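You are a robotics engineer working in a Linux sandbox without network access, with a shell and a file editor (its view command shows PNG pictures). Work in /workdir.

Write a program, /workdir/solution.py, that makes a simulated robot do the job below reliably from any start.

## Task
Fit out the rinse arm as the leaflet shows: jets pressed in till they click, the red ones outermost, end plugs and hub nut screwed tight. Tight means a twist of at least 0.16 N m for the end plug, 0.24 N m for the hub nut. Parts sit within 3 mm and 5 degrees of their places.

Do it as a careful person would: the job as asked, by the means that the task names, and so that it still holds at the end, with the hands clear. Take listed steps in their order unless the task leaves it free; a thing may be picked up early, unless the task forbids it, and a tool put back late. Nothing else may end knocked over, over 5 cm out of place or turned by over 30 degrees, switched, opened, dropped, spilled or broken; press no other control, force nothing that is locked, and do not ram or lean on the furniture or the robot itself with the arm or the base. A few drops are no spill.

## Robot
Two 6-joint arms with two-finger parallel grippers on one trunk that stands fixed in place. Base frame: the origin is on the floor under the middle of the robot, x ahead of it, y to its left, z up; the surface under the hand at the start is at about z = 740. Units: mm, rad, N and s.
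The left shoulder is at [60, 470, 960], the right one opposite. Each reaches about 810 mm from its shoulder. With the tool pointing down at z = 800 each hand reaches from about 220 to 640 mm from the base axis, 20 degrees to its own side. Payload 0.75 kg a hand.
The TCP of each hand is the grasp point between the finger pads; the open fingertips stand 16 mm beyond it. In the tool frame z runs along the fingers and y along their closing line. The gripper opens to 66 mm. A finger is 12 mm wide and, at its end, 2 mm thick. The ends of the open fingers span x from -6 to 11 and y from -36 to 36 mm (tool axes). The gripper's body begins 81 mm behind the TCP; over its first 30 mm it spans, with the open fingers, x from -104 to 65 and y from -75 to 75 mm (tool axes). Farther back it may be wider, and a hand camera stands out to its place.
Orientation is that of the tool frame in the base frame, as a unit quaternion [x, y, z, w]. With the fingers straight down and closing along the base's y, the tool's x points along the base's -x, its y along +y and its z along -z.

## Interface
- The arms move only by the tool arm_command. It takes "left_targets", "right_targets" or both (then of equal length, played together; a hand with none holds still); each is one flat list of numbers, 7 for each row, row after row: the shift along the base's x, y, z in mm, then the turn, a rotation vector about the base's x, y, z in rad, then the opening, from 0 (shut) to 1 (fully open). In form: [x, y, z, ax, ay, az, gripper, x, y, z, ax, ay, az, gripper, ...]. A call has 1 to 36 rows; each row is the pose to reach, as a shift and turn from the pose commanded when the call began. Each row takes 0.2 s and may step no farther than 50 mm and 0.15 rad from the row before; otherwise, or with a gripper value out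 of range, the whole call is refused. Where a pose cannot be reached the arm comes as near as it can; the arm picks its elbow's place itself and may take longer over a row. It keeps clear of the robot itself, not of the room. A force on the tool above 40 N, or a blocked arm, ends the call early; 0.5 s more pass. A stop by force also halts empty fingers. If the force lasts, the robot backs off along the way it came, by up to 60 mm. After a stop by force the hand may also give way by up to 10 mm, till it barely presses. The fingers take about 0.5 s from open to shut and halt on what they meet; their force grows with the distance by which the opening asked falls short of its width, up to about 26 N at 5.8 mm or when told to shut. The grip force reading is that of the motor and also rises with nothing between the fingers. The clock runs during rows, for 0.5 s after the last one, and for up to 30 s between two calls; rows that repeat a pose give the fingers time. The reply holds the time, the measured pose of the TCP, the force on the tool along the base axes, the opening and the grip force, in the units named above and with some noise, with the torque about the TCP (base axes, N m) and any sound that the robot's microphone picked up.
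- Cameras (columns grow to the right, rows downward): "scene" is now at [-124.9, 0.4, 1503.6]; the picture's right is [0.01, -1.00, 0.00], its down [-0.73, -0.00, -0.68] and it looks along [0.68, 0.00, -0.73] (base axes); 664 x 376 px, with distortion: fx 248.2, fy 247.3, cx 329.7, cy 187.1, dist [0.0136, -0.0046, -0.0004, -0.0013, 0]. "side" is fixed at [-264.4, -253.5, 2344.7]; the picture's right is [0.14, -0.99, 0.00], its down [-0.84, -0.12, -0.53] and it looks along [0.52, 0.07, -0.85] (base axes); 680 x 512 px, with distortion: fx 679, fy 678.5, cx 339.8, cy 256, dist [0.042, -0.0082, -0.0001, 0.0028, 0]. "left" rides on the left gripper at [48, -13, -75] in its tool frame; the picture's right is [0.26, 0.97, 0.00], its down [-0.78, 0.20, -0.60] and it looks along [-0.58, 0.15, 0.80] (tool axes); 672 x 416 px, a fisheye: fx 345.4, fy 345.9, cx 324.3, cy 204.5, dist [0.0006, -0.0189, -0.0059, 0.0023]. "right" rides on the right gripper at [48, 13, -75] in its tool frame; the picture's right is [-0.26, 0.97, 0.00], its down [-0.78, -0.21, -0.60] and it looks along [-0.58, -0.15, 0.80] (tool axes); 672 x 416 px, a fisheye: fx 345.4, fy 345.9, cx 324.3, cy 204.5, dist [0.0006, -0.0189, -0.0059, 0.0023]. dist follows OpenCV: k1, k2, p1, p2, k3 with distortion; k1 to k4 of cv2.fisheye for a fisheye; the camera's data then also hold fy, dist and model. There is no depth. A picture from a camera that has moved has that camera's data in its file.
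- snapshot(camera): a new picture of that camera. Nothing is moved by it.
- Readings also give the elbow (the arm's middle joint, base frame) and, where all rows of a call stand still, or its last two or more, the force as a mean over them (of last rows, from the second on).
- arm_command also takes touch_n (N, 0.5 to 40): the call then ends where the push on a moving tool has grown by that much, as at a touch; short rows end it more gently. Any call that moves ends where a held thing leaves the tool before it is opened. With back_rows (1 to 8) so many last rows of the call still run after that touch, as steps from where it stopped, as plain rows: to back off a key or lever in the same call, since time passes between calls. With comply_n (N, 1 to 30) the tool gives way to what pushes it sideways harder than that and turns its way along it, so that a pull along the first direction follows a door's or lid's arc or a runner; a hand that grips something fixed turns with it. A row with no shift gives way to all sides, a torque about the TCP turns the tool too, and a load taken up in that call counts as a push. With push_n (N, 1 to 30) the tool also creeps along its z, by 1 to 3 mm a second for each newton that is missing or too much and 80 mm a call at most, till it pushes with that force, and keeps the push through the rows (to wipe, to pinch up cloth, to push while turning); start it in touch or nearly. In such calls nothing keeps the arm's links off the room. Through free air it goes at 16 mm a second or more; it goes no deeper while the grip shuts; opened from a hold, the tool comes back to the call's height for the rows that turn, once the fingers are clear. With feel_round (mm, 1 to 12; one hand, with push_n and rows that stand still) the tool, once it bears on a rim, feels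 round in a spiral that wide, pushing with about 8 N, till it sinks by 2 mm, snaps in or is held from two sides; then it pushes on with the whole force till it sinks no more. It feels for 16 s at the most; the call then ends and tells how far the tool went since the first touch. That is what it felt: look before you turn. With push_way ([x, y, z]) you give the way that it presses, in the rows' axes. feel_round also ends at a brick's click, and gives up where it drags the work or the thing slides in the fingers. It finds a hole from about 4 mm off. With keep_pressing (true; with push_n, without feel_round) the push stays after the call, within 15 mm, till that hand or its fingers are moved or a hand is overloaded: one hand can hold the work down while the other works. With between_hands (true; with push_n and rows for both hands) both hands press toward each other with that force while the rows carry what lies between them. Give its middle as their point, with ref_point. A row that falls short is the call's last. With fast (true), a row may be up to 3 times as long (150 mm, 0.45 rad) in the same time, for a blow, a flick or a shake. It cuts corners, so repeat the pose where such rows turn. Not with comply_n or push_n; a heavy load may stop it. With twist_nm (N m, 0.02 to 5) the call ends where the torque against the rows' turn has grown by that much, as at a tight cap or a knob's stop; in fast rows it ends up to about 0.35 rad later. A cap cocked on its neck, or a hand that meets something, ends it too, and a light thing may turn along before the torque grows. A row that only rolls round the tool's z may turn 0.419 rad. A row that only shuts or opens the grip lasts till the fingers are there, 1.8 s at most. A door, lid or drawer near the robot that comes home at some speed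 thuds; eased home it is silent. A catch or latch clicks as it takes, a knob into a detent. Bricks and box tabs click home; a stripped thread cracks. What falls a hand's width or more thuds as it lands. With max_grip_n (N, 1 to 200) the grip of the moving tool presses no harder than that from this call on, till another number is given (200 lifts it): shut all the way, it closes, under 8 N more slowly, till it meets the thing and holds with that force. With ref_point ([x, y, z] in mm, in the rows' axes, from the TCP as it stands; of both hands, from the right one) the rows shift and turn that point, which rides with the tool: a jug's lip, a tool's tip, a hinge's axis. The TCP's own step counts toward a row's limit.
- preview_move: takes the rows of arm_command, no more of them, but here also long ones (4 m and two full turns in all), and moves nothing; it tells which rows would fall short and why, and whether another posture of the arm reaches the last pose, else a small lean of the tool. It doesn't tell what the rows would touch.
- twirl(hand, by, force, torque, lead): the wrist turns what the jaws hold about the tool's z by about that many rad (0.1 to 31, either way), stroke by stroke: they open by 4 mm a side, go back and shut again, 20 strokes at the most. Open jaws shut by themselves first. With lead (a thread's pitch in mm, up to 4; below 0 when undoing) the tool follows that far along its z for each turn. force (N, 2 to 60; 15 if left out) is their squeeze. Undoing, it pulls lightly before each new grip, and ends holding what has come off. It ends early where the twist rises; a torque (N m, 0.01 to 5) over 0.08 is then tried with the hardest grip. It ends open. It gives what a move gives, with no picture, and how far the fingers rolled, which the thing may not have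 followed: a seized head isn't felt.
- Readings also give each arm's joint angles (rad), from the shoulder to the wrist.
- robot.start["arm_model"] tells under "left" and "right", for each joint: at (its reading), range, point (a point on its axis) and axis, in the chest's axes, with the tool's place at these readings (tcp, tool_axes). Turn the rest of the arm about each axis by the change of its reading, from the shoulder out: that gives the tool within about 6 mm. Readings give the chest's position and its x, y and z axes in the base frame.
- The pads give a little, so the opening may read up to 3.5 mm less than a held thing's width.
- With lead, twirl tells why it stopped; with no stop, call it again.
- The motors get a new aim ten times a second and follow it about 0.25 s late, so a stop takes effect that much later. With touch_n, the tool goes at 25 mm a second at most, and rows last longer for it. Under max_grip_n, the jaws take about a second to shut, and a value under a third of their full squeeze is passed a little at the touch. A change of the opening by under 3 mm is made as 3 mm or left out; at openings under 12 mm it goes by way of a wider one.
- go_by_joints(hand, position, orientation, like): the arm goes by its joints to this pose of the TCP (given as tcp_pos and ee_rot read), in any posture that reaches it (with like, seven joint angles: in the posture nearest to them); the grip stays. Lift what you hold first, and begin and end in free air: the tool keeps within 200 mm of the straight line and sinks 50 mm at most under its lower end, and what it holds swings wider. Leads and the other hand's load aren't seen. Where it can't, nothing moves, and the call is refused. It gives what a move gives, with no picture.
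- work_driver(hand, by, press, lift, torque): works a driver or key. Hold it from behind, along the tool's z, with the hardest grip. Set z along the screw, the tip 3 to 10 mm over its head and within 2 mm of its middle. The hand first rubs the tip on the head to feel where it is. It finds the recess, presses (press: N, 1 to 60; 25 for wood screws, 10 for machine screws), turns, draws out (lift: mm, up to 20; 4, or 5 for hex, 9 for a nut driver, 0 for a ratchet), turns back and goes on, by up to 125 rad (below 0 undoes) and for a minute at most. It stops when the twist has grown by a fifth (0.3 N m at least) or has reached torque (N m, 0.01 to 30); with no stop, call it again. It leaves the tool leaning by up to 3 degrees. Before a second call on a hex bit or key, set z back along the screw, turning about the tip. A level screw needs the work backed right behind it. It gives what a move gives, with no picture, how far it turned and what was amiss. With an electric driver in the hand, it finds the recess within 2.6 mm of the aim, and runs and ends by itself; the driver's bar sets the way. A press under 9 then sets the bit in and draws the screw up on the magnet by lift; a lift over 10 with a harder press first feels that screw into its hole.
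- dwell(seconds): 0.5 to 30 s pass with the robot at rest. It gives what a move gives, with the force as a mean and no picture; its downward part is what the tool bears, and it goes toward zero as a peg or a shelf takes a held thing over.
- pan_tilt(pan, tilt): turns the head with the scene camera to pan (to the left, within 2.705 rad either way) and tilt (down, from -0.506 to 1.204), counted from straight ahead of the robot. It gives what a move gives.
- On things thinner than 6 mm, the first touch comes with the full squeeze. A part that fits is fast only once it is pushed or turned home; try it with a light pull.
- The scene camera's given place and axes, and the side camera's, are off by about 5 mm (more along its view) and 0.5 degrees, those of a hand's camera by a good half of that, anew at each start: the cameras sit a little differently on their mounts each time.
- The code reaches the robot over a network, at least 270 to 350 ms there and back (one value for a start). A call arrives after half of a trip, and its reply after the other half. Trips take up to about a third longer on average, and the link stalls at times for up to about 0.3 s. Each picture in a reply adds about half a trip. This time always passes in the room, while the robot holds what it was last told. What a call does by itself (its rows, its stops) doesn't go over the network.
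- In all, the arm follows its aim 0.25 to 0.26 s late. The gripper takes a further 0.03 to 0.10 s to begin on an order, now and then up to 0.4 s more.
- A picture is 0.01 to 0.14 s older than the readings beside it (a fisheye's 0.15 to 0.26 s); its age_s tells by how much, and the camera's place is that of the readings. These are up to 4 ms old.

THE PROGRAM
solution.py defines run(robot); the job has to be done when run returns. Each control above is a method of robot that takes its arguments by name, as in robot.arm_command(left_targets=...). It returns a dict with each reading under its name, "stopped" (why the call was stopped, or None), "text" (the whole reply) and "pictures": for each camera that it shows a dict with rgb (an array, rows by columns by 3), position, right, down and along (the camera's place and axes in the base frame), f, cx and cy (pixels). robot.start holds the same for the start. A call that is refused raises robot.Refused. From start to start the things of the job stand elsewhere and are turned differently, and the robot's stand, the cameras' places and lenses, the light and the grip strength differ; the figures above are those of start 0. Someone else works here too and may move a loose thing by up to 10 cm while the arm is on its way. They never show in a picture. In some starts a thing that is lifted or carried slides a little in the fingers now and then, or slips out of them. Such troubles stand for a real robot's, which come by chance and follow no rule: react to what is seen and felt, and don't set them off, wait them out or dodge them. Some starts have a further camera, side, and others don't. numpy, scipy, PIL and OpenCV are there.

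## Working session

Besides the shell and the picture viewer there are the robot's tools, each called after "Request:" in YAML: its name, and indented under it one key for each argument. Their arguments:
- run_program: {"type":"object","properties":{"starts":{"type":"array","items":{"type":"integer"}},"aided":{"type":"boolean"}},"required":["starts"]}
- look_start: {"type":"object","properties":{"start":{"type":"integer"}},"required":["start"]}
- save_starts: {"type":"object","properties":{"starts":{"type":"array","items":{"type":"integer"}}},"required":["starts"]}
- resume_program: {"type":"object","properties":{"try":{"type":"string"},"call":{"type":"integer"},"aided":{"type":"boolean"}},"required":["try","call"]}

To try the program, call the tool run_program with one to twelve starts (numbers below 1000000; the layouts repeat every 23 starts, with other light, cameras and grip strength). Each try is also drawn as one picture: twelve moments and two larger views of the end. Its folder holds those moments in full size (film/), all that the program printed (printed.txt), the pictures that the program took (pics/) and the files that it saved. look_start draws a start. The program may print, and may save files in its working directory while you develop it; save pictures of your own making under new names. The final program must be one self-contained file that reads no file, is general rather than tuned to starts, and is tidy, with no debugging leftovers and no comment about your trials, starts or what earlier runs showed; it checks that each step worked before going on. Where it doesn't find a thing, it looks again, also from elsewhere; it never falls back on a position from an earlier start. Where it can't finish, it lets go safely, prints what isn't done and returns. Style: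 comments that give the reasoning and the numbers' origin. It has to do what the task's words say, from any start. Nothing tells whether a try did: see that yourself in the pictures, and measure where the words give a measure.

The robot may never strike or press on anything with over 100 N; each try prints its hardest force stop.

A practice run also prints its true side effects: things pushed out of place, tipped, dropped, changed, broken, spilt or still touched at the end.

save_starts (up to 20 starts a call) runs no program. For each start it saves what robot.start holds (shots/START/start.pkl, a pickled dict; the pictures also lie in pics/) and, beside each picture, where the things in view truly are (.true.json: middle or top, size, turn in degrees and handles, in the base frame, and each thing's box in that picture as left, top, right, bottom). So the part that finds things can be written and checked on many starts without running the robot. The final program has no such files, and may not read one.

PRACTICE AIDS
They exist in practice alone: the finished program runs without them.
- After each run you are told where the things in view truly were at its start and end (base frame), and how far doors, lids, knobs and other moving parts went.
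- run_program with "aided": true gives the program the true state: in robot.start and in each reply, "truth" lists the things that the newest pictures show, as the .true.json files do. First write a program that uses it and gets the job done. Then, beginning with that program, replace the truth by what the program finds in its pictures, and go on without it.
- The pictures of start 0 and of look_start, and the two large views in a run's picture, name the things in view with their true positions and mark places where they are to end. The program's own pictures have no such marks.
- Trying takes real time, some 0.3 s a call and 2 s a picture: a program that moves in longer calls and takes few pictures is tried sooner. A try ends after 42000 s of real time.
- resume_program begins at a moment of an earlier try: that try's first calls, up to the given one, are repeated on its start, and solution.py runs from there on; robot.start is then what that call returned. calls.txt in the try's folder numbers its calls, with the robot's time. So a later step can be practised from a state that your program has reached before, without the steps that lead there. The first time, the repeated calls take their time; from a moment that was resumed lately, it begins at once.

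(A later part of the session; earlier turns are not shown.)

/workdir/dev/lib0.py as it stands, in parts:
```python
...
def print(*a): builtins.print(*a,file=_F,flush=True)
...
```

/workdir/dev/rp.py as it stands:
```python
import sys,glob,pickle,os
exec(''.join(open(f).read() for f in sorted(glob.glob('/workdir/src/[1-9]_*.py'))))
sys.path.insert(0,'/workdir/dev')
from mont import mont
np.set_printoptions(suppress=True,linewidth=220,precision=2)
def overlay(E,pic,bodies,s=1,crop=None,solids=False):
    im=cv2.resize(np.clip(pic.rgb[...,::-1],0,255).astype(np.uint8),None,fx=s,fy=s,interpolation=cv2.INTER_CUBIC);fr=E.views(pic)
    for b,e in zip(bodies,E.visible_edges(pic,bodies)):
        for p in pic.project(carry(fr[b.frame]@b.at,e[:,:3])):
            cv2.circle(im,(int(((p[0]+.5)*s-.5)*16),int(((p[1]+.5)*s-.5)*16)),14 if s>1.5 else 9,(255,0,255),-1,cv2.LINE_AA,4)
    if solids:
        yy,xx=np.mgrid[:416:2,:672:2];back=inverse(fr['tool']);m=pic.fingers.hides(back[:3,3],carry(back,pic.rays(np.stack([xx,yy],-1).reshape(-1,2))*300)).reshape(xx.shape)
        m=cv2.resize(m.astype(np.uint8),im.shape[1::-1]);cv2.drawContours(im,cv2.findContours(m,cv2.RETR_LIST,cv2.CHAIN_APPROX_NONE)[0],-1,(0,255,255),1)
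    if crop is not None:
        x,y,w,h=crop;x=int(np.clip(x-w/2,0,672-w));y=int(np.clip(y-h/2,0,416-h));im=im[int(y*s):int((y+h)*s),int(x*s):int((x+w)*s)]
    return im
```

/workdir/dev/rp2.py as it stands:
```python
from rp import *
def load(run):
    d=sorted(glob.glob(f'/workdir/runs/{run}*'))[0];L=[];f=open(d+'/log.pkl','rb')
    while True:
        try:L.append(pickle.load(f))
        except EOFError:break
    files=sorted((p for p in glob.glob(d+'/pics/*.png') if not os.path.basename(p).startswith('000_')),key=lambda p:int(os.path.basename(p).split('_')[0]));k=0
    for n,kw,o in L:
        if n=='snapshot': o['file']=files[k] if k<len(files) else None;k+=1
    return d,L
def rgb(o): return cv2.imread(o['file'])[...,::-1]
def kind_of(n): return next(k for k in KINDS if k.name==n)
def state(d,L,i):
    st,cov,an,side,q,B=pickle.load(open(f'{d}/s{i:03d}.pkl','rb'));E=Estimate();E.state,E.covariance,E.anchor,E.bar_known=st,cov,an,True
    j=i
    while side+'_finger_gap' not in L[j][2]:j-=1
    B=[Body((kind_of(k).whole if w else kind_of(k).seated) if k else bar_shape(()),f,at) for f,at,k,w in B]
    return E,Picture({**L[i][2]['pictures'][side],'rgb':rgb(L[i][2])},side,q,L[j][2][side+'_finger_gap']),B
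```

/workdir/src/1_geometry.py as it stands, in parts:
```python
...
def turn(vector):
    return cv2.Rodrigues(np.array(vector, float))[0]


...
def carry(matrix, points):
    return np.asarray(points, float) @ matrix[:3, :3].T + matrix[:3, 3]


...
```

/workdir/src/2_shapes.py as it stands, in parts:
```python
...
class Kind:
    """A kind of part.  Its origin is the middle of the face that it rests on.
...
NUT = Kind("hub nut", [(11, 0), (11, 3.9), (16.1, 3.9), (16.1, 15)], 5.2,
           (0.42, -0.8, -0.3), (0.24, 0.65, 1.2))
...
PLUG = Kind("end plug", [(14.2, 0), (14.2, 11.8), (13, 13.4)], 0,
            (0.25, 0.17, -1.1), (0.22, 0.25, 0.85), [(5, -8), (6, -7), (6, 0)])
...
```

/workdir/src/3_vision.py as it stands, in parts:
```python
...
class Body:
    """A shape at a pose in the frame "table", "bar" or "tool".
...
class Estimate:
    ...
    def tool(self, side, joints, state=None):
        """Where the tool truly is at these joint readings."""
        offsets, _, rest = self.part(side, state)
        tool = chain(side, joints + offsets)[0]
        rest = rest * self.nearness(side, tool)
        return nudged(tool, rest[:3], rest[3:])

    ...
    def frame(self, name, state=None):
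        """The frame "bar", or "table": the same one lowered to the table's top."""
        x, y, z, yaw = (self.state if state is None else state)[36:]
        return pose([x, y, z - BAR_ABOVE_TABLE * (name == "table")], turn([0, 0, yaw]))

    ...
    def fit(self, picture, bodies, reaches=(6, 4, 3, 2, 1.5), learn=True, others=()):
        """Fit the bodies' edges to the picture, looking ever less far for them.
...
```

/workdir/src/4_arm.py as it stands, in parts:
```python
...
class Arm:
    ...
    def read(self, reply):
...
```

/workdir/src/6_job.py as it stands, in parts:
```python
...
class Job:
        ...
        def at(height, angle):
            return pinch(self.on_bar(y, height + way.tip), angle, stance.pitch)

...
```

Request:
run_program:
  starts: [119,123,124,125,126,127,128,129,130,131,132,133]

```text
start 119: the program ran to its end; ended at 2126 s after 1134 calls; force stops 1, the hardest at 40 N; side effects: none; picture: runs/036_start119/film.png
truly, at the start (base frame, mm): bearing bush middle [523.0, 175.0, 750.0], turned -105.0 degrees; hub seal middle [671.0, 170.0, 744.0], turned -94.0 degrees; hub cover middle [673.0, -481.0, 744.0], turned -55.0 degrees; red drive jet middle [439.0, 9.0, 760.0], turned -74.0 degrees; blue fan jet middle [426.0, 53.0, 760.0], turned -74.0 degrees; blue fan jet middle [452.0, -34.0, 760.0], turned -74.0 degrees; blue fan jet middle [501.0, -343.0, 760.0], turned -93.0 degrees; blue fan jet middle [503.0, -298.0, 760.0], turned -93.0 degrees; red drive jet middle [499.0, -388.0, 760.0], turned -93.0 degrees; end plug middle [411.0, 105.0, 759.0], turned -74.0 degrees; end plug middle [496.0, -442.0, 759.0], turned -93.0 degrees; hub nut middle [580.0, -428.0, 747.0], turned -63.0 degrees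; rinse arm middle [585.0, -150.0, 785.0], turned -90.0 degrees; right jet rack middle [499.0, -373.0, 748.0], turned -93.0 degrees; left jet rack middle [430.0, 38.0, 748.0], turned -74.0 degrees
truly, at the end (base frame, mm): hub seal middle [584.0, -150.0, 789.0], turned -103.0 degrees; hub cover middle [584.0, -149.0, 799.0], turned -21.0 degrees; red drive jet middle [585.0, -14.0, 779.0], turned -140.0 degrees; blue fan jet middle [585.0, -54.0, 779.0], turned -151.0 degrees; blue fan jet middle [585.0, -94.0, 779.0], turned -172.0 degrees; blue fan jet middle [585.0, -204.0, 779.0], turned -96.0 degrees; blue fan jet middle [585.0, -244.0, 779.0], turned -54.0 degrees; red drive jet middle [585.0, -284.0, 779.0], turned -56.0 degrees; end plug middle [585.0, 38.0, 777.0], turned 11.0 degrees; end plug middle [585.0, -336.0, 777.0], turned 12.0 degrees; hub nut middle [585.0, -149.0, 810.0], turned -45.0 degrees; right jet rack middle [498.0, -373.0, 748.0], turned -93.0 degrees
TROUBLE 105 bearing bush  the force on the tool passed its limit at 40 N (t
TROUBLE 229 hub cover the hub cover is not where it was thought to be
The rinse arm is fitted out.

start 123: the program ran to its end; ended at 2037 s after 1085 calls; force stops 0; side effects: none; picture: runs/036_start123/film.png
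truly, at the start (base frame, mm): bearing bush middle [580.0, 205.0, 750.0], turned -96.0 degrees; hub seal middle [716.0, 177.0, 744.0], turned -94.0 degrees; hub cover middle [699.0, -473.0, 744.0], turned -84.0 degrees; red drive jet middle [362.0, -8.0, 760.0], turned -127.0 degrees; blue fan jet middle [389.0, 28.0, 760.0], turned -127.0 degrees; blue fan jet middle [335.0, -44.0, 760.0], turned -127.0 degrees; blue fan jet middle [485.0, -258.0, 760.0], turned -95.0 degrees; blue fan jet middle [489.0, -213.0, 760.0], turned -95.0 degrees; red drive jet middle [481.0, -303.0, 760.0], turned -95.0 degrees; end plug middle [422.0, 72.0, 759.0], turned -127.0 degrees; end plug middle [476.0, -358.0, 759.0], turned -95.0 degrees; hub nut middle [475.0, -477.0, 747.0], turned -60.0 degrees; right jet rack middle [483.0, -288.0, 748.0], turned -95.0 degrees; left jet rack middle [380.0, 16.0, 748.0], turned -127.0 degrees; rinse arm middle [585.0, -150.0, 785.0], turned -90.0 degrees; leaflet middle [798.0, -193.0, 873.0], turned -77.0 degrees
truly, at the end (base frame, mm): hub seal middle [584.0, -150.0, 789.0], turned -171.0 degrees; hub cover middle [585.0, -149.0, 799.0], turned -53.0 degrees; red drive jet middle [585.0, -15.0, 779.0], turned -140.0 degrees; blue fan jet middle [585.0, -55.0, 779.0], turned -151.0 degrees; blue fan jet middle [585.0, -95.0, 779.0], turned -166.0 degrees; blue fan jet middle [585.0, -205.0, 779.0], turned -115.0 degrees; blue fan jet middle [585.0, -245.0, 779.0], turned -80.0 degrees; red drive jet middle [585.0, -285.0, 779.0], turned -58.0 degrees; end plug middle [586.0, 37.0, 777.0], turned -43.0 degrees; end plug middle [584.0, -337.0, 777.0], turned 0.0 degrees; hub nut middle [585.0, -150.0, 810.0], turned -54.0 degrees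; right jet rack middle [483.0, -286.0, 748.0], turned -95.0 degrees
TROUBLE 33 bearing bush the bearing bush is not where it was thought to be
The rinse arm is fitted out.

start 124: the program ran to its end; ended at 2039 s after 1078 calls; force stops 0; side effects: none; picture: runs/036_start124/film.png
truly, at the start (base frame, mm): bearing bush middle [432.0, 93.0, 750.0], turned -70.0 degrees; hub seal middle [674.0, 144.0, 744.0], turned -100.0 degrees; hub cover middle [704.0, -495.0, 744.0], turned -52.0 degrees; red drive jet middle [466.0, -88.0, 760.0], turned -96.0 degrees; blue fan jet middle [471.0, -43.0, 760.0], turned -96.0 degrees; blue fan jet middle [462.0, -132.0, 760.0], turned -96.0 degrees; blue fan jet middle [332.0, -174.0, 760.0], turned -68.0 degrees; blue fan jet middle [315.0, -132.0, 760.0], turned -68.0 degrees; red drive jet middle [349.0, -215.0, 760.0], turned -68.0 degrees; end plug middle [477.0, 12.0, 759.0], turned -96.0 degrees; end plug middle [370.0, -266.0, 759.0], turned -68.0 degrees; hub nut middle [654.0, -412.0, 747.0], turned -90.0 degrees; right jet rack middle [343.0, -201.0, 748.0], turned -68.0 degrees; left jet rack middle [469.0, -58.0, 748.0], turned -96.0 degrees; rinse arm middle [585.0, -150.0, 785.0], turned -90.0 degrees
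truly, at the end (base frame, mm): hub seal middle [585.0, -150.0, 789.0], turned 177.0 degrees; hub cover middle [586.0, -150.0, 799.0], turned -18.0 degrees; red drive jet middle [585.0, -15.0, 779.0], turned -155.0 degrees; blue fan jet middle [585.0, -55.0, 779.0], turned -160.0 degrees; blue fan jet middle [585.0, -95.0, 779.0], turned -119.0 degrees; blue fan jet middle [585.0, -205.0, 779.0], turned -124.0 degrees; blue fan jet middle [585.0, -245.0, 779.0], turned -52.0 degrees; red drive jet middle [585.0, -285.0, 779.0], turned -39.0 degrees; end plug middle [585.0, 37.0, 777.0], turned -11.0 degrees; end plug middle [585.0, -337.0, 777.0], turned 3.0 degrees; hub nut middle [585.0, -150.0, 810.0], turned -4.0 degrees; right jet rack middle [343.0, -202.0, 748.0], turned -68.0 degrees
The rinse arm is fitted out.

start 125: the program ran to its end; ended at 2209 s after 1156 calls; force stops 0; side effects: none; picture: runs/036_start125/film.png
truly, at the start (base frame, mm): bearing bush middle [519.0, 122.0, 750.0], turned -115.0 degrees; hub seal middle [701.0, 159.0, 744.0], turned -86.0 degrees; hub cover middle [693.0, -482.0, 744.0], turned -87.0 degrees; red drive jet middle [495.0, -43.0, 760.0], turned -82.0 degrees; blue fan jet middle [489.0, 2.0, 760.0], turned -82.0 degrees; blue fan jet middle [501.0, -87.0, 760.0], turned -82.0 degrees; blue fan jet middle [373.0, -202.0, 760.0], turned -82.0 degrees; blue fan jet middle [367.0, -158.0, 760.0], turned -82.0 degrees; red drive jet middle [379.0, -247.0, 760.0], turned -82.0 degrees; end plug middle [481.0, 56.0, 759.0], turned -82.0 degrees; end plug middle [386.0, -302.0, 759.0], turned -82.0 degrees; hub nut middle [566.0, -437.0, 747.0], turned -111.0 degrees; right jet rack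 middle [377.0, -232.0, 748.0], turned -82.0 degrees; left jet rack middle [491.0, -13.0, 748.0], turned -82.0 degrees
truly, at the end (base frame, mm): bearing bush middle [585.0, -151.0, 785.0], turned -159.0 degrees; hub seal middle [584.0, -151.0, 789.0], turned 166.0 degrees; hub cover middle [585.0, -151.0, 799.0], turned -54.0 degrees; red drive jet middle [585.0, -15.0, 779.0], turned -92.0 degrees; blue fan jet middle [585.0, -55.0, 779.0], turned -156.0 degrees; blue fan jet middle [585.0, -95.0, 779.0], turned -179.0 degrees; blue fan jet middle [585.0, -205.0, 779.0], turned -129.0 degrees; blue fan jet middle [585.0, -245.0, 779.0], turned -64.0 degrees; red drive jet middle [585.0, -285.0, 779.0], turned -56.0 degrees; end plug middle [585.0, 37.0, 777.0], turned -76.0 degrees; end plug middle [585.0, -337.0, 777.0], turned 8.0 degrees; hub nut middle [585.0, -150.0, 810.0], turned -93.0 degrees; right jet rack middle [377.0, -232.0, 748.0], turned -83.0 degrees
The rinse arm is fitted out.

start 126: the program ran to its end; ended at 2044 s after 1086 calls; force stops 0; side effects: none; picture: runs/036_start126/film.png
truly, at the start (base frame, mm): bearing bush middle [511.0, 62.0, 750.0], turned -105.0 degrees; hub seal middle [707.0, 163.0, 744.0], turned -110.0 degrees; hub cover middle [761.0, -424.0, 744.0], turned -121.0 degrees; red drive jet middle [414.0, 20.0, 760.0], turned -97.0 degrees; blue fan jet middle [419.0, 65.0, 760.0], turned -97.0 degrees; blue fan jet middle [408.0, -24.0, 760.0], turned -97.0 degrees; blue fan jet middle [488.0, -349.0, 760.0], turned -95.0 degrees; blue fan jet middle [492.0, -304.0, 760.0], turned -95.0 degrees; red drive jet middle [484.0, -394.0, 760.0], turned -95.0 degrees; end plug middle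 [426.0, 119.0, 759.0], turned -97.0 degrees; end plug middle [479.0, -449.0, 759.0], turned -95.0 degrees; hub nut middle [665.0, -442.0, 747.0], turned -128.0 degrees; left jet rack middle [417.0, 50.0, 748.0], turned -97.0 degrees; right jet rack middle [485.0, -379.0, 748.0], turned -95.0 degrees; rinse arm middle [585.0, -150.0, 785.0], turned -90.0 degrees
truly, at the end (base frame, mm): hub cover middle [585.0, -150.0, 799.0], turned -118.0 degrees; red drive jet middle [585.0, -15.0, 779.0], turned -123.0 degrees; blue fan jet middle [585.0, -55.0, 779.0], turned -160.0 degrees; blue fan jet middle [585.0, -95.0, 779.0], turned -130.0 degrees; blue fan jet middle [585.0, -205.0, 779.0], turned -108.0 degrees; blue fan jet middle [585.0, -245.0, 779.0], turned -56.0 degrees; red drive jet middle [585.0, -285.0, 779.0], turned -56.0 degrees; end plug middle [586.0, 37.0, 777.0], turned -1.0 degrees; end plug middle [585.0, -337.0, 777.0], turned 9.0 degrees; hub nut middle [585.0, -150.0, 810.0], turned -83.0 degrees; right jet rack middle [485.0, -380.0, 748.0], turned -95.0 degrees
The rinse arm is fitted out.

start 127: the program ran to its end; ended at 2212 s after 1128 calls; force stops 0; side effects: none; picture: runs/036_start127/film.png
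truly, at the start (base frame, mm): bearing bush middle [516.0, 127.0, 750.0], turned -125.0 degrees; hub seal middle [613.0, 141.0, 744.0], turned -105.0 degrees; hub cover middle [680.0, -503.0, 744.0], turned -123.0 degrees; red drive jet middle [396.0, -74.0, 760.0], turned -97.0 degrees; blue fan jet middle [401.0, -29.0, 760.0], turned -97.0 degrees; blue fan jet middle [391.0, -119.0, 760.0], turned -97.0 degrees; blue fan jet middle [417.0, -274.0, 760.0], turned -118.0 degrees; blue fan jet middle [438.0, -234.0, 760.0], turned -118.0 degrees; red drive jet middle [395.0, -313.0, 760.0], turned -118.0 degrees; end plug middle [408.0, 25.0, 759.0], turned -97.0 degrees; end plug middle [369.0, -362.0, 759.0], turned -118.0 degrees; hub nut middle [509.0, -416.0, 747.0], turned -93.0 degrees; left jet rack middle [400.0, -44.0, 748.0], turned -97.0 degrees; right jet rack middle [402.0, -300.0, 748.0], turned -118.0 degrees; rinse arm middle [585.0, -150.0, 785.0], turned -90.0 degrees
truly, at the end (base frame, mm): bearing bush middle [585.0, -151.0, 785.0], turned 140.0 degrees; hub seal middle [584.0, -151.0, 789.0], turned 166.0 degrees; hub cover middle [585.0, -150.0, 799.0], turned -83.0 degrees; red drive jet middle [585.0, -15.0, 779.0], turned -94.0 degrees; blue fan jet middle [585.0, -55.0, 779.0], turned -174.0 degrees; blue fan jet middle [585.0, -95.0, 779.0], turned -122.0 degrees; blue fan jet middle [585.0, -205.0, 779.0], turned -158.0 degrees; blue fan jet middle [585.0, -245.0, 779.0], turned -90.0 degrees; red drive jet middle [585.0, -285.0, 779.0], turned -76.0 degrees; end plug middle [586.0, 37.0, 777.0], turned -8.0 degrees; end plug middle [585.0, -337.0, 777.0], turned -14.0 degrees; hub nut middle [585.0, -150.0, 810.0], turned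 -9.0 degrees; right jet rack middle [404.0, -298.0, 748.0], turned -118.0 degrees
The rinse arm is fitted out.

start 128: the program ran to its end; ended at 1962 s after 1075 calls; force stops 0; side effects: none; picture: runs/036_start128/film.png
truly, at the start (base frame, mm): bearing bush middle [443.0, 110.0, 750.0], turned -116.0 degrees; hub seal middle [524.0, 125.0, 744.0], turned -130.0 degrees; hub cover middle [680.0, -431.0, 744.0], turned -63.0 degrees; red drive jet middle [365.0, -110.0, 760.0], turned -63.0 degrees; blue fan jet middle [344.0, -71.0, 760.0], turned -63.0 degrees; blue fan jet middle [386.0, -150.0, 760.0], turned -63.0 degrees; blue fan jet middle [435.0, -330.0, 760.0], turned -73.0 degrees; blue fan jet middle [422.0, -287.0, 760.0], turned -73.0 degrees; red drive jet middle [448.0, -373.0, 760.0], turned -73.0 degrees; end plug middle [319.0, -22.0, 759.0], turned -63.0 degrees; end plug middle [464.0, -426.0, 759.0], turned -73.0 degrees; hub nut middle [558.0, -459.0, 747.0], turned -121.0 degrees; left jet rack middle [351.0, -84.0, 748.0], turned -63.0 degrees; right jet rack middle [444.0, -359.0, 748.0], turned -73.0 degrees; rinse arm middle [585.0, -150.0, 785.0], turned -90.0 degrees
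truly, at the end (base frame, mm): bearing bush middle [584.0, -150.0, 785.0], turned -167.0 degrees; hub seal middle [583.0, -150.0, 789.0], turned -164.0 degrees; hub cover middle [585.0, -150.0, 799.0], turned -30.0 degrees; red drive jet middle [585.0, -15.0, 779.0], turned -65.0 degrees; blue fan jet middle [585.0, -55.0, 779.0], turned -69.0 degrees; blue fan jet middle [585.0, -95.0, 779.0], turned -165.0 degrees; blue fan jet middle [585.0, -205.0, 779.0], turned -94.0 degrees; blue fan jet middle [585.0, -245.0, 779.0], turned -114.0 degrees; red drive jet middle [585.0, -285.0, 779.0], turned -22.0 degrees; end plug middle [585.0, 37.0, 777.0], turned 38.0 degrees; end plug middle [585.0, -337.0, 777.0], turned 33.0 degrees; hub nut middle [585.0, -150.0, 810.0], turned -17.0 degrees; right jet rack middle [444.0, -358.0, 748.0], turned -74.0 degrees; left jet rack middle [350.0, -84.0, 748.0], turned -63.0 degrees
The rinse arm is fitted out.

start 129: the program ran to its end; ended at 2181 s after 1125 calls; force stops 0; side effects: none; picture: runs/036_start129/film.png
truly, at the start (base frame, mm): bearing bush middle [547.0, 119.0, 750.0], turned -64.0 degrees; hub seal middle [708.0, 182.0, 744.0], turned -111.0 degrees; hub cover middle [655.0, -489.0, 744.0], turned -126.0 degrees; red drive jet middle [380.0, -91.0, 760.0], turned -111.0 degrees; blue fan jet middle [396.0, -49.0, 760.0], turned -111.0 degrees; blue fan jet middle [363.0, -133.0, 760.0], turned -111.0 degrees; blue fan jet middle [484.0, -299.0, 760.0], turned -103.0 degrees; blue fan jet middle [495.0, -256.0, 760.0], turned -103.0 degrees; red drive jet middle [474.0, -343.0, 760.0], turned -103.0 degrees; end plug middle [416.0, 2.0, 759.0], turned -111.0 degrees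; end plug middle [462.0, -397.0, 759.0], turned -103.0 degrees; hub nut middle [553.0, -490.0, 747.0], turned -62.0 degrees; left jet rack middle [391.0, -63.0, 748.0], turned -111.0 degrees; right jet rack middle [478.0, -329.0, 748.0], turned -103.0 degrees; rinse arm middle [585.0, -150.0, 785.0], turned -90.0 degrees
truly, at the end (base frame, mm): bearing bush middle [585.0, -151.0, 785.0], turned -135.0 degrees; hub seal middle [584.0, -151.0, 789.0], turned 162.0 degrees; hub cover middle [585.0, -150.0, 799.0], turned -90.0 degrees; red drive jet middle [585.0, -16.0, 779.0], turned -118.0 degrees; blue fan jet middle [585.0, -56.0, 779.0], turned 173.0 degrees; blue fan jet middle [585.0, -206.0, 779.0], turned -85.0 degrees; blue fan jet middle [585.0, -246.0, 779.0], turned -142.0 degrees; blue fan jet middle [585.0, -96.0, 779.0], turned -112.0 degrees; red drive jet middle [585.0, -286.0, 779.0], turned -56.0 degrees; end plug middle [586.0, 36.0, 777.0], turned -23.0 degrees; end plug middle [585.0, -338.0, 777.0], turned -16.0 degrees; hub nut middle [585.0, -151.0, 810.0], turned 43.0 degrees; right jet rack middle [477.0, -328.0, 748.0], turned -103.0 degrees
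The rinse arm is fitted out.

start 130: the program ran to its end; ended at 2050 s after 1092 calls; force stops 0; side effects: none; picture: runs/036_start130/film.png
truly, at the start (base frame, mm): bearing bush middle [542.0, 207.0, 750.0], turned -85.0 degrees; hub seal middle [610.0, 209.0, 744.0], turned -126.0 degrees; hub cover middle [712.0, -435.0, 744.0], turned -78.0 degrees; red drive jet middle [464.0, 46.0, 760.0], turned -56.0 degrees; blue fan jet middle [439.0, 84.0, 760.0], turned -56.0 degrees; blue fan jet middle [489.0, 9.0, 760.0], turned -56.0 degrees; blue fan jet middle [500.0, -340.0, 760.0], turned -87.0 degrees; blue fan jet middle [497.0, -295.0, 760.0], turned -87.0 degrees; red drive jet middle [502.0, -385.0, 760.0], turned -87.0 degrees; end plug middle [409.0, 129.0, 759.0], turned -56.0 degrees; end plug middle [505.0, -440.0, 759.0], turned -87.0 degrees; hub nut middle [435.0, -381.0, 747.0], turned -98.0 degrees; left jet rack middle [448.0, 71.0, 748.0], turned -56.0 degrees; rinse arm middle [585.0, -150.0, 785.0], turned -90.0 degrees; right jet rack middle [501.0, -370.0, 748.0], turned -87.0 degrees
truly, at the end (base frame, mm): bearing bush middle [584.0, -150.0, 785.0], turned -119.0 degrees; hub seal middle [583.0, -150.0, 789.0], turned 175.0 degrees; hub cover middle [584.0, -150.0, 799.0], turned -45.0 degrees; red drive jet middle [585.0, -15.0, 779.0], turned -123.0 degrees; blue fan jet middle [585.0, -55.0, 779.0], turned -79.0 degrees; blue fan jet middle [585.0, -95.0, 779.0], turned -149.0 degrees; blue fan jet middle [585.0, -205.0, 779.0], turned -109.0 degrees; blue fan jet middle [585.0, -245.0, 779.0], turned -50.0 degrees; red drive jet middle [585.0, -285.0, 779.0], turned -38.0 degrees; end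 plug middle [585.0, 37.0, 777.0], turned 49.0 degrees; end plug middle [585.0, -337.0, 777.0], turned 16.0 degrees; hub nut middle [585.0, -150.0, 810.0], turned -2.0 degrees; right jet rack middle [501.0, -370.0, 748.0], turned -87.0 degrees
The rinse arm is fitted out.

start 131: the program ran to its end; ended at 2084 s after 1086 calls; force stops 0; side effects: none; picture: runs/036_start131/film.png
truly, at the start (base frame, mm): bearing bush middle [445.0, 85.0, 750.0], turned -84.0 degrees; hub seal middle [535.0, 146.0, 744.0], turned -84.0 degrees; hub cover middle [729.0, -485.0, 744.0], turned -91.0 degrees; red drive jet middle [370.0, -92.0, 760.0], turned -63.0 degrees; blue fan jet middle [350.0, -52.0, 760.0], turned -63.0 degrees; blue fan jet middle [391.0, -133.0, 760.0], turned -63.0 degrees; blue fan jet middle [389.0, -258.0, 760.0], turned -106.0 degrees; blue fan jet middle [402.0, -215.0, 760.0], turned -106.0 degrees; red drive jet middle [377.0, -302.0, 760.0], turned -106.0 degrees; end plug middle [325.0, -3.0, 759.0], turned -63.0 degrees; end plug middle [362.0, -355.0, 759.0], turned -106.0 degrees; hub nut middle [469.0, -436.0, 747.0], turned -108.0 degrees; right jet rack middle [381.0, -287.0, 748.0], turned -106.0 degrees; left jet rack middle [357.0, -66.0, 748.0], turned -63.0 degrees; rinse arm middle [585.0, -150.0, 785.0], turned -90.0 degrees
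truly, at the end (base frame, mm): bearing bush middle [584.0, -150.0, 785.0], turned -104.0 degrees; hub seal middle [583.0, -150.0, 789.0], turned -115.0 degrees; hub cover middle [585.0, -150.0, 799.0], turned -79.0 degrees; red drive jet middle [585.0, -15.0, 779.0], turned -137.0 degrees; blue fan jet middle [585.0, -55.0, 779.0], turned -68.0 degrees; blue fan jet middle [585.0, -95.0, 779.0], turned -162.0 degrees; blue fan jet middle [585.0, -205.0, 779.0], turned -146.0 degrees; blue fan jet middle [585.0, -245.0, 779.0], turned -79.0 degrees; red drive jet middle [585.0, -285.0, 779.0], turned -55.0 degrees; end plug middle [585.0, 37.0, 777.0], turned 40.0 degrees; end plug middle [584.0, -337.0, 777.0], turned -1.0 degrees; hub nut middle [585.0, -150.0, 810.0], turned -8.0 degrees; right jet rack middle [381.0, -286.0, 748.0], turned -106.0 degrees
TROUBLE 34 bearing bush the bearing bush is not where it was thought to be
The rinse arm is fitted out.

start 132: the program ran to its end; ended at 2214 s after 1142 calls; force stops 0; side effects: none; picture: runs/036_start132/film.png
truly, at the start (base frame, mm): bearing bush middle [466.0, 152.0, 750.0], turned -81.0 degrees; hub seal middle [585.0, 176.0, 744.0], turned -120.0 degrees; hub cover middle [675.0, -441.0, 744.0], turned -103.0 degrees; red drive jet middle [448.0, -75.0, 760.0], turned -81.0 degrees; blue fan jet middle [441.0, -30.0, 760.0], turned -81.0 degrees; blue fan jet middle [456.0, -119.0, 760.0], turned -81.0 degrees; blue fan jet middle [340.0, -198.0, 760.0], turned -93.0 degrees; blue fan jet middle [342.0, -153.0, 760.0], turned -93.0 degrees; red drive jet middle [337.0, -243.0, 760.0], turned -93.0 degrees; end plug middle [432.0, 24.0, 759.0], turned -81.0 degrees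; end plug middle [334.0, -298.0, 759.0], turned -93.0 degrees; hub nut middle [555.0, -489.0, 747.0], turned -70.0 degrees; left jet rack middle [443.0, -45.0, 748.0], turned -81.0 degrees; right jet rack middle [338.0, -228.0, 748.0], turned -93.0 degrees; rinse arm middle [585.0, -150.0, 785.0], turned -90.0 degrees
truly, at the end (base frame, mm): bearing bush middle [585.0, -151.0, 785.0], turned -135.0 degrees; hub seal middle [584.0, -151.0, 789.0], turned -150.0 degrees; hub cover middle [585.0, -151.0, 799.0], turned -73.0 degrees; red drive jet middle [585.0, -15.0, 779.0], turned -84.0 degrees; blue fan jet middle [585.0, -55.0, 779.0], turned -153.0 degrees; blue fan jet middle [585.0, -95.0, 779.0], turned -173.0 degrees; blue fan jet middle [585.0, -205.0, 779.0], turned -151.0 degrees; blue fan jet middle [585.0, -245.0, 779.0], turned -78.0 degrees; red drive jet middle [585.0, -285.0, 779.0], turned -54.0 degrees; end plug middle [585.0, 37.0, 777.0], turned -69.0 degrees; end plug middle [584.0, -337.0, 777.0], turned -18.0 degrees; hub nut middle [585.0, -150.0, 810.0], turned 36.0 degrees; right jet rack middle [339.0, -228.0, 748.0], turned -94.0 degrees
The rinse arm is fitted out.

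start 133: the program ran to its end; ended at 2413 s after 1302 calls; force stops 0; side effects: none; picture: runs/036_start133/film.png
truly, at the start (base frame, mm): bearing bush middle [467.0, 178.0, 750.0], turned -92.0 degrees; hub seal middle [529.0, 148.0, 744.0], turned -61.0 degrees; hub cover middle [713.0, -467.0, 744.0], turned -64.0 degrees; red drive jet middle [373.0, -41.0, 760.0], turned -91.0 degrees; blue fan jet middle [373.0, 4.0, 760.0], turned -91.0 degrees; blue fan jet middle [372.0, -86.0, 760.0], turned -91.0 degrees; blue fan jet middle [408.0, -263.0, 760.0], turned -56.0 degrees; blue fan jet middle [383.0, -225.0, 760.0], turned -56.0 degrees; red drive jet middle [433.0, -300.0, 760.0], turned -56.0 degrees; end plug middle [374.0, 59.0, 759.0], turned -91.0 degrees; end plug middle [464.0, -345.0, 759.0], turned -56.0 degrees; hub nut middle [583.0, -509.0, 747.0], turned -104.0 degrees; right jet rack middle [425.0, -287.0, 748.0], turned -56.0 degrees; left jet rack middle [373.0, -11.0, 748.0], turned -91.0 degrees; rinse arm middle [585.0, -150.0, 785.0], turned -90.0 degrees
truly, at the end (base frame, mm): bearing bush middle [585.0, -151.0, 785.0], turned -93.0 degrees; hub seal middle [585.0, -151.0, 789.0], turned -19.0 degrees; hub cover middle [585.0, -151.0, 799.0], turned -34.0 degrees; red drive jet middle [586.0, -16.0, 779.0], turned -92.0 degrees; blue fan jet middle [585.0, -56.0, 779.0], turned -168.0 degrees; blue fan jet middle [585.0, -96.0, 779.0], turned 164.0 degrees; blue fan jet middle [585.0, -206.0, 779.0], turned 1.0 degrees; blue fan jet middle [585.0, -246.0, 779.0], turned -22.0 degrees; red drive jet middle [585.0, -286.0, 779.0], turned -18.0 degrees; end plug middle [586.0, 36.0, 777.0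], turned -4.0 degrees; end plug middle [585.0, -338.0, 777.0], turned 37.0 degrees; hub nut middle [585.0, -151.0, 810.0], turned -7.0 degrees; right jet rack middle [424.0, -286.0, 748.0], turned -56.0 degrees
TROUBLE 134 hub seal the hub seal is not where it was thought to be
TROUBLE 141 hub seal the hub seal is not where it was thought to be
TROUBLE 148 hub seal the hub seal is not where it was thought to be
TROUBLE 429 hub nut the hub nut does not go in
The rinse arm is fitted out.
```

```bash
cd /workdir; python dev/st.py 036 | grep -v 'strokes.*\]$' | grep -v '  snaps' | grep -v 'tries1 minsup0.[6-9][0-9]* \(snap[0-9]* \)*slid[^!]*$' | cut -c1-170; awk '/STEP hub seal/{c=1} /STEP hub cover/{exit} c' runs/036_start133/log.txt | cut -c1-150 | head -40
```

```text
== 036_start119
  bush0 cost 0.03 tries1 minsup0.9 105 stopped in row 5 (right hand): the force on the tool pas !!stopped in row 5 (right hand): the force on the to
  bush0 cost tries0 minsup0.94
  cove0 cost 0.0 tries0 minsup0.02 !!the hub cover is not where it was thought to be
  cove0 cost 0.01 tries3 minsup0.2
== 036_start123
  bush0 cost tries0 minsup0.0 !!the bearing bush is not where it was thought to be
  bush0 cost 0.0 tries1 minsup0.23
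== 036_start124
== 036_start125
  seal0 cost 0.02 tries2 minsup0.75 slid [-2.  0.  1.]
== 036_start126
  cove0 cost 0.48 tries2 minsup0.82
  blu55 cost 0.78 tries1 minsup0.63 snap12
== 036_start127
  bush0 cost 0.04 tries4 minsup0.85
== 036_start128
== 036_start129
  blu55 cost 0.78 tries1 minsup0.63 snap12
== 036_start130
== 036_start131
  bush0 cost 0.2 tries0 minsup0.0 !!the bearing bush is not where it was thought to be
  bush0 cost 0.0 tries1 minsup0.31
== 036_start132
  seal0 cost 0.07 tries4 minsup0.8 slid [-2. -0.  1.]
== 036_start133
  seal0 cost 0.0 tries0 minsup0.0 !!the hub seal is not where it was thought to be
  seal0 cost tries0 minsup0.44 !!the hub seal is not where it was thought to be
  seal0 cost tries0 minsup0.33 !!the hub seal is not where it was thought to be
  seal0 cost 0.16 tries1 minsup0.41
  nut0 cost 0.25 tries13 minsup0.9 !!the hub nut does not go in
=== STEP hub seal 0 210.0
hand over [470.     0.   737.97] 0.02 0.0 22.0 [-34.33 -48.9 ]
106 table [-56.4 297.7   0.3] lean[0. 0.]  sup 1.00/778 moved [-0.13  0.19  0.26]
108 table [-56.4 297.5   0. ] lean[0. 0.]  sup 0.99/928 moved [ 0.01 -0.16 -0.26]
   approach [0.37 0.22 0.03]
112 table [-56.5 297.6   0.2] lean[0. 0.]  sup 0.99/1097 moved [-0.14  0.08  0.12]
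   gap 39.4
117 held [ 6.5  0.2 20. ] lean[-0.4  0.3]  sup 0.87/911 moved [-0.24  0.25  0.6 ]
119 held [ 6.6  0.2 19.8] lean[ 0.  -0.2]  sup 0.86/913 moved [ 0.08 -0.01 -0.21]
stance right 0.0 26.0 [48.71 31.99] [471.72  -1.16 737.98]
134 table [-109.5  143.4    0. ] lean[0. 0.]  sup 0.00/764 moved [0. 0. 0.]
!!! TROUBLE the hub seal is not where it was thought to be
CHECKPOINT 134
=== STEP hub seal 0 279.6
139 bar [2.  0.9 9.3] lean[17.1  9.4]  sup 0.50/632 0.92/1108 moved [  2.05   0.89 -10.27]
141 bar [0.8 0.5 7.9] lean[8.4 4.3]  sup 0.44/559 0.92/1192 moved [  0.83   0.53 -11.75]
!!! TROUBLE the hub seal is not where it was thought to be
CHECKPOINT 141
=== STEP hub seal 0 293.3
146 bar [2.2 1.  9.1] lean[17.3  9.2]  sup 0.53/618 0.92/1119 moved [  2.17   1.01 -10.47]
148 bar [0.1 0.2 8.4] lean[8.  3.8]  sup 0.33/600 0.93/1212 moved [  0.13   0.17 -11.24]
!!! TROUBLE the hub seal is not where it was thought to be
CHECKPOINT 148
=== STEP hub seal 0 306.1
153 bar [1.1 0.6 7.5] lean[7.3 3.8]  sup 0.41/486 0.91/1124 moved [  1.09   0.62 -12.13]
   spot hub nut [436.35 -62.07 737.82] 0.29 241 False 1
155 survey right ['hub s', 'hub n', 'hub c', 'end p', 'red j', 'blue ']
157 survey right ['hub s', 'end p', 'red j', 'blue ', 'hub n', 'hub c']
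   spot hub nut [433.72 -63.15 737.94] 0.44 180 False 1
159 survey right ['hub s', 'end p', 'red j', 'blue ', 'hub n', 'hub c', 'red j', 'blue ', 'blue ']
161 survey right ['hub s', 'hub n', 'hub c', 'red j', 'end p', 'end p', 'red j', 'blue ', 'blue ', 'blue ', 'blue ']
stance right 0.16 22.0 [-2.67 31.99] [434.51 -63.74 738.  ]
164 table [-147.4   80.7   -0.1] lean[0. 0.]  sup 0.99/773 moved [-0.37 -0.8  -0.22]
166 table [-147.2   80.7   -0.2] lean[0. 0.]  sup 0.99/929 moved [ 0.13  0.   -0.05]
   approach [-0.16  0.68 -0.88]
173 table [-147.    80.5   -0.5] lean[0. 0.]  sup 0.99/1083 moved [ 0.2  -0.28 -0.34]
   gap 38.6
178 held [ 5.1 -0.1 20.2] lean[-0.9  0. ]  sup 0.91/904 moved [-0.76 -0.14  0.88]
180 held [ 5.8 -0.1 19. ] lean[0.9 0.6]  sup 0.88/979 0.88/1377 moved [ 0.72  0.09 -1.15]
190 held [ 5.8 -0.1 19. ] lean[-0.5  0.3]  sup 0.82/872 0.86/1269 moved [ 0.01 -0.03 -0.04]
```

```bash
cd /workdir; awk '/STEP hub nut/{c++} c>=1&&c<=2' runs/036_start133/log.txt | grep -v ' table ' | cut -c1-130 | awk '/held/{h=$0; next} /entered/{print h; print; next} {print}' | sed 's/lean.*sup/sup/; s/moved.*//' | head -42; cat > dev/t28.py <<'E'
import glob,re,collections,numpy as np
S=collections.defaultdict(list)
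for d in sorted(glob.glob('/workdir/runs/03[0156]_*')):
    if '035_start119' in d: continue
    t=open(d+'/log.txt').read()
    for s in t.split('=== STEP ')[1:]:
        h=s.split('\n')[0].split(); name=h[1][:4] if h[1]!='jet' else 'jet'
        for c,w,a,n in re.findall(r'^(\d+) (held|bar|table) .*?sup ([\d.]+)/(\d+)',s,re.M):
            S[w,name].append((float(a),int(n),d[-3:],int(c)))
for k,v in sorted(S.items()):
    print(k,len(v),' '.join(f'{x[0]}' for x in sorted(v)[:14]))
E
python dev/t28.py
```

```text
=== STEP hub nut 0 495.9
stance right 0.25 30.0 [-38.64  77.  ] [ 582.83 -503.22  737.13]
   approach [-0.2  -0.61 -1.06]
   gap 28.9
280 held [ 8.7 -0.  21.4] sup 0.95/621 0.56/212 
   entered? nut 30 [ 0.48  0.32 41.65] False [ 0.61 -0.39  0.03]
294 held [ 8.7 -0.  21.4] sup 0.95/621 0.54/223 
   entered? nut 30 [-0.62 -0.63 41.67] False [-0.34  1.51 -0.53]
306 held [ 8.7 -0.1 21.4] sup 0.94/621 0.57/215 
   entered? nut 30 [ 1.2  -0.13 40.98] False [ 0.25  0.25 -1.17]
319 held [ 8.7  0.  21.4] sup 0.91/621 0.54/227 
   entered? nut 30 [-0.45 -0.94 41.62] False [ 0.42 -0.16  0.21]
332 held [ 8.7 -0.  21.4] sup 0.96/621 0.52/217 
   entered? nut 30 [ 0.78  0.95 41.59] False [ 0.07 -0.15 -1.34]
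343 held [ 8.7 -0.  21.4] sup 0.92/617 0.51/220 
   entered? nut 30 [-0.14  1.03 41.81] False [-0.2  -0.05 -2.46]
356 held [ 8.7 -0.  21.3] sup 0.93/621 0.52/205 
   entered? nut 30 [ 1.4  -1.63 41.16] False [ 0.01 -0.43 -2.64]
369 held [ 8.7 -0.  21.3] sup 0.92/617 0.54/207 
   entered? nut 30 [ 3.38 -0.76 41.83] False [-0.17  0.72 -2.71]
383 held [ 8.7 -0.  21.3] sup 0.94/617 0.53/208 
   entered? nut 30 [ 1.75  1.18 41.75] False [-1.48 -0.37 -1.57]
397 held [ 8.7 -0.  21.3] sup 0.95/617 0.48/223 
   entered? nut 30 [-0.5   0.25 41.76] False [-0.    0.06 -0.46]
407 held [ 8.7 -0.  21.3] sup 0.93/617 0.46/232 
   entered? nut 30 [-2.03  0.28 41.7 ] False [-0.11 -0.23 -2.71]
418 held [ 8.7 -0.  21.3] sup 0.95/617 0.59/214 
   entered? nut 30 [-0.92 -2.11 41.93] False [ 0.46  0.22 -0.55]
428 held [ 8.7 -0.  21.3] sup 0.90/617 0.63/205 
   entered? nut 30 [ 1.63 -2.11 41.67] False [-0.2  -0.18 -2.33]
!!! TROUBLE the hub nut does not go in
CHECKPOINT 429
=== STEP hub nut 0 769.7
449 bar [-2.3 -0.6 44.1] sup 0.11/660 0.73/308 
451 survey right ['blue ', 'red j', 'hub n', 'end p']
453 survey right ['blue ', 'red j', 'hub n', 'end p']
455 survey right ['blue ', 'red j', 'hub n', 'end p', 'blue ', 'blue ', 'red j']
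457 survey right ['hub n', 'red j', 'blue ', 'blue ', 'blue ', 'blue ', 'red j', 'end p', 'end p']
stance right 0.17 30.0 [50.08 76.93] [470.87  21.07 734.87]
   approach [ 0.42 -0.3  -0.62]
   gap 28.9
485 held [ 9.7 -0.3 21.7] sup 0.94/614 0.56/214 
('bar', 'bush') 74 0.23 0.31 0.31 0.31 0.32 0.39 0.84 0.85 0.85 0.85 0.86 0.87 0.87 0.89
('bar', 'cove') 33 0.15 0.2 0.85 0.89 0.89 0.89 0.89 0.89 0.9 0.9 0.91 0.91 0.91 0.92
('bar', 'jet') 194 0.09 0.12 0.14 0.15 0.16 0.9 0.91 0.91 0.92 0.92 0.92 0.92 0.92 0.92
('bar', 'nut') 837 0.11 0.83 0.83 0.84 0.84 0.84 0.84 0.84 0.84 0.85 0.85 0.85 0.85 0.85
('bar', 'plug') 861 0.81 0.82 0.82 0.83 0.83 0.84 0.84 0.84 0.84 0.84 0.84 0.84 0.84 0.85
('bar', 'seal') 69 0.33 0.41 0.44 0.5 0.53 0.72 0.73 0.73 0.74 0.75 0.76 0.78 0.79 0.79
('held', 'bush') 139 0.78 0.8 0.82 0.82 0.82 0.83 0.83 0.84 0.84 0.85 0.85 0.85 0.85 0.86
('held', 'cove') 113 0.81 0.81 0.81 0.81 0.83 0.84 0.84 0.85 0.85 0.86 0.86 0.86 0.86 0.86
('held', 'jet') 660 0.63 0.63 0.63 0.64 0.65 0.65 0.66 0.66 0.66 0.66 0.66 0.66 0.66 0.66
('held', 'nut') 149 0.88 0.9 0.9 0.9 0.91 0.91 0.91 0.92 0.92 0.92 0.92 0.92 0.92 0.92
('held', 'plug') 192 0.72 0.73 0.74 0.75 0.76 0.76 0.76 0.76 0.76 0.77 0.77 0.77 0.77 0.77
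('held', 'seal') 171 0.73 0.75 0.75 0.75 0.75 0.75 0.75 0.75 0.76 0.76 0.76 0.77 0.78 0.78
('table', 'bush') 162 0.0 0.0 0.0 0.0 0.05 0.06 0.76 0.82 0.83 0.85 0.85 0.87 0.88 0.9
('table', 'cove') 97 0.0 0.02 0.78 0.79 0.79 0.8 0.8 0.8 0.8 0.81 0.81 0.81 0.81 0.81
('table', 'jet') 563 0.4 0.44 0.46 0.48 0.48 0.85 0.86 0.86 0.87 0.87 0.87 0.88 0.88 0.89
('table', 'nut') 96 0.87 0.87 0.87 0.88 0.88 0.89 0.89 0.89 0.89 0.89 0.9 0.9 0.91 0.91
('table', 'plug') 180 0.9 0.91 0.91 0.91 0.91 0.92 0.92 0.92 0.92 0.93 0.94 0.94 0.94 0.94
('table', 'seal') 187 0.0 0.96 0.97 0.97 0.97 0.97 0.97 0.97 0.98 0.98 0.98 0.98 0.98 0.98
```

```bash
cd /workdir; cat > dev/t29.py <<'E'
import glob,re,collections,numpy as np,sys
np.set_printoptions(suppress=True,linewidth=200,precision=2)
S=collections.defaultdict(list)
for d in sorted(glob.glob('/workdir/runs/'+sys.argv[1]+'_*')):
    if '035_start119' in d: continue
    t=open(d+'/log.txt').read()
    for s in t.split('=== STEP ')[1:]:
        E=re.findall(r'entered\? (\w+) (\d+) \[(.*?)\] (\w+)',s)
        for i,(k,p,o,ok) in enumerate(E): S[k].append((*map(float,o.split()),ok=='True',i,int(d.split('start')[1])))
for k,v in S.items():
    a=np.array(v);ok=a[:,3]>0
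    print(k,'n',ok.sum(),'first',(ok&(a[:,4]==0)).sum(),'miss',(~ok).sum(),'in: mean',a[ok,:3].mean(0),'sd',a[ok,:3].std(0))
    if k in sys.argv: 
        for st in np.unique(a[~ok,5]): print('   ',int(st),' '.join(f"({x[0]:.1f},{x[1]:.1f},{x[2]:.1f}){'*'*int(x[3])}" for x in a[a[:,5]==st]))
E
python dev/t29.py '03[0156]' nut cover bush
```

```text
bush n 31 first 26 miss 7 in: mean [-0.29 -0.05 36.45] sd [0.64 0.32 1.01]
    5 (1.0,0.3,42.4) (0.5,0.0,36.9)*
    11 (0.7,-0.3,42.0) (-0.8,-0.3,35.8)*
    12 (0.7,0.2,41.6) (-1.2,0.0,36.1)*
    117 (-0.5,0.4,40.1) (-1.5,0.1,36.7)*
    127 (1.2,-0.1,42.4) (-0.0,0.6,40.1) (2.5,-0.2,42.9) (-0.9,-0.3,35.1)*
seal n 31 first 26 miss 14 in: mean [ 0.23 -0.08 18.76] sd [0.41 0.4  0.91]
cover n 31 first 26 miss 10 in: mean [ 0.11  0.03 36.4 ] sd [0.58 0.27 0.77]
    6 (1.1,1.2,42.7) (-0.2,-0.3,41.9) (1.8,1.2,42.7) (-0.2,-0.7,36.6)*
    12 (5.2,-0.3,42.8) (-1.4,-0.6,43.0) (0.2,-0.6,34.2)*
    116 (-0.2,0.3,42.0) (-0.9,0.3,42.6) (1.4,-0.1,37.5)*
    119 (0.2,0.3,39.6) (-0.5,0.3,42.6) (0.8,0.2,37.5)*
    126 (0.8,-0.7,42.9) (-1.0,-0.0,35.9)*
nut n 31 first 25 miss 27 in: mean [ 0.87 -0.23 37.5 ] sd [0.34 0.39 0.48]
    10 (0.6,-1.2,41.3) (0.7,-1.2,41.3) (1.4,-0.8,36.9)*
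    12 (1.4,-2.8,41.9) (-0.8,-0.3,42.1) (1.6,-0.1,41.3) (-0.6,-1.8,42.1) (0.9,0.4,37.6)*
    118 (1.1,-0.3,41.2) (-0.7,-1.3,41.9) (0.8,0.5,37.2)*
    125 (0.4,-1.4,41.7) (-0.7,-0.6,41.9) (1.3,0.4,37.1)*
    126 (-0.0,0.5,41.9) (-0.8,-0.9,42.0) (1.2,-0.4,37.4)*
    128 (-0.2,0.8,42.1) (0.2,-0.5,41.2) (0.9,-0.3,37.5)*
    133 (0.5,0.3,41.6) (-0.6,-0.6,41.7) (1.2,-0.1,41.0) (-0.5,-0.9,41.6) (0.8,0.9,41.6) (-0.1,1.0,41.8) (1.4,-1.6,41.2) (3.4,-0.8,41.8) (1.8,1.2,41.8) (-0.5,0.2,41.8) (-2.0,0.3,41.7) (-0.9,-2.1,41.9) (1.6,-2.1,41.7) (1.2,-0.6,37.3)*
jet n 185 first 164 miss 52 in: mean [-0.06 -0.14  2.31] sd [0.46 0.31 0.82]
plug n 60 first 54 miss 6 in: mean [ 0.7  -0.13  4.68] sd [0.35 0.18 0.28]
```

```bash
cd /workdir/dev; cat > t30.py <<'E'
from rp2 import *
import re,collections
R=collections.defaultdict(list)
V={'nut':(NUT,[[(11, 0), (11, 3.9), (16.1, 3.9), (16.1, 15)],[(11, 0), (11, 4), (16, 4), (16, 15)],[(11, 0), (11, 3.9), (15.95, 3.9), (15.95, 14.9)]],5.2,()),
   'plug':(PLUG,[[(14.2, 0), (14.2, 11.8), (13, 13.4)],[(14.1, 0), (14.1, 11.8), (12.9, 13.4)],[(14, 0), (14, 11.8), (12.8, 13.3)]],0,[(5, -8), (6, -7), (6, 0)])}
K={n:[Kind(k.name,p,b,k.colour,k.spread,st) for p in P] for n,(k,P,b,st) in V.items()}
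for run in sorted(glob.glob('/workdir/runs/036_*')):
    n=os.path.basename(run);t=open(run+'/log.txt').read();d,L=load(n)
    for s in t.split('=== STEP ')[1:]:
        h=s.split('\n')[0].split();name=h[1]
        if name not in V: continue
        m=re.findall(r'^(\d+) held .*\n\s+entered.*True',s,re.M);last=re.findall(r'^(\d+) bar ',s,re.M)
        if not m: continue
        for w,i in (('held',m[0]),('bar',last[-1])):
          for j,k in enumerate(K[name]):
            E,pic,B=state(d,L,int(i));b=Body(k.whole if w=='held' else k.seated,B[0].frame,B[0].at,(2,1,2,.03,.08,.03) if w=='held' else (1,1,2,.02,.02,0))
            E.fit(pic,[b],learn=False,others=B[1:]);tool=E.tool(pic.side,pic.joints);yaw=np.arctan2(tool[1,2],tool[0,2])
            o=carry(tool if w=='held' else E.frame('bar'),b.at[:3,3])-carry(E.frame('bar'),[0,float(h[2]),0]);R[name,w,j].append((*(turn([0,0,-yaw])@o),b.support))
for k,v in sorted(R.items()): print(k,len(v),np.mean(v,0),np.std(v,0))
E
python t30.py
```

```text
('nut', 'bar', 0) 12 [ 0.49 -0.2  28.63  0.9 ] [0.53 0.29 0.31 0.03]
('nut', 'bar', 1) 12 [-0.07 -0.1  28.94  0.9 ] [0.53 0.29 0.3  0.03]
('nut', 'bar', 2) 12 [-0.23 -0.08 29.14  0.89] [0.48 0.29 0.28 0.03]
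('nut', 'held', 0) 12 [ 0.94 -0.27 37.37  0.94] [0.35 0.3  0.12 0.03]
('nut', 'held', 1) 12 [ 0.35 -0.17 37.72  0.94] [0.36 0.3  0.12 0.03]
('nut', 'held', 2) 12 [ 0.24 -0.14 37.9   0.94] [0.44 0.3  0.18 0.03]
('plug', 'bar', 0) 24 [ 0.16 -0.13  0.39  0.94] [0.34 0.2  0.24 0.04]
('plug', 'bar', 1) 24 [-0.28 -0.12  0.64  0.94] [0.32 0.17 0.21 0.03]
('plug', 'bar', 2) 24 [-0.75 -0.12  0.97  0.94] [0.32 0.16 0.22 0.04]
('plug', 'held', 0) 24 [ 0.73 -0.13  4.61  0.86] [0.31 0.19 0.25 0.09]
('plug', 'held', 1) 24 [ 0.29 -0.13  4.88  0.84] [0.32 0.14 0.21 0.08]
('plug', 'held', 2) 24 [-0.18 -0.12  5.23  0.84] [0.34 0.12 0.21 0.07]
```

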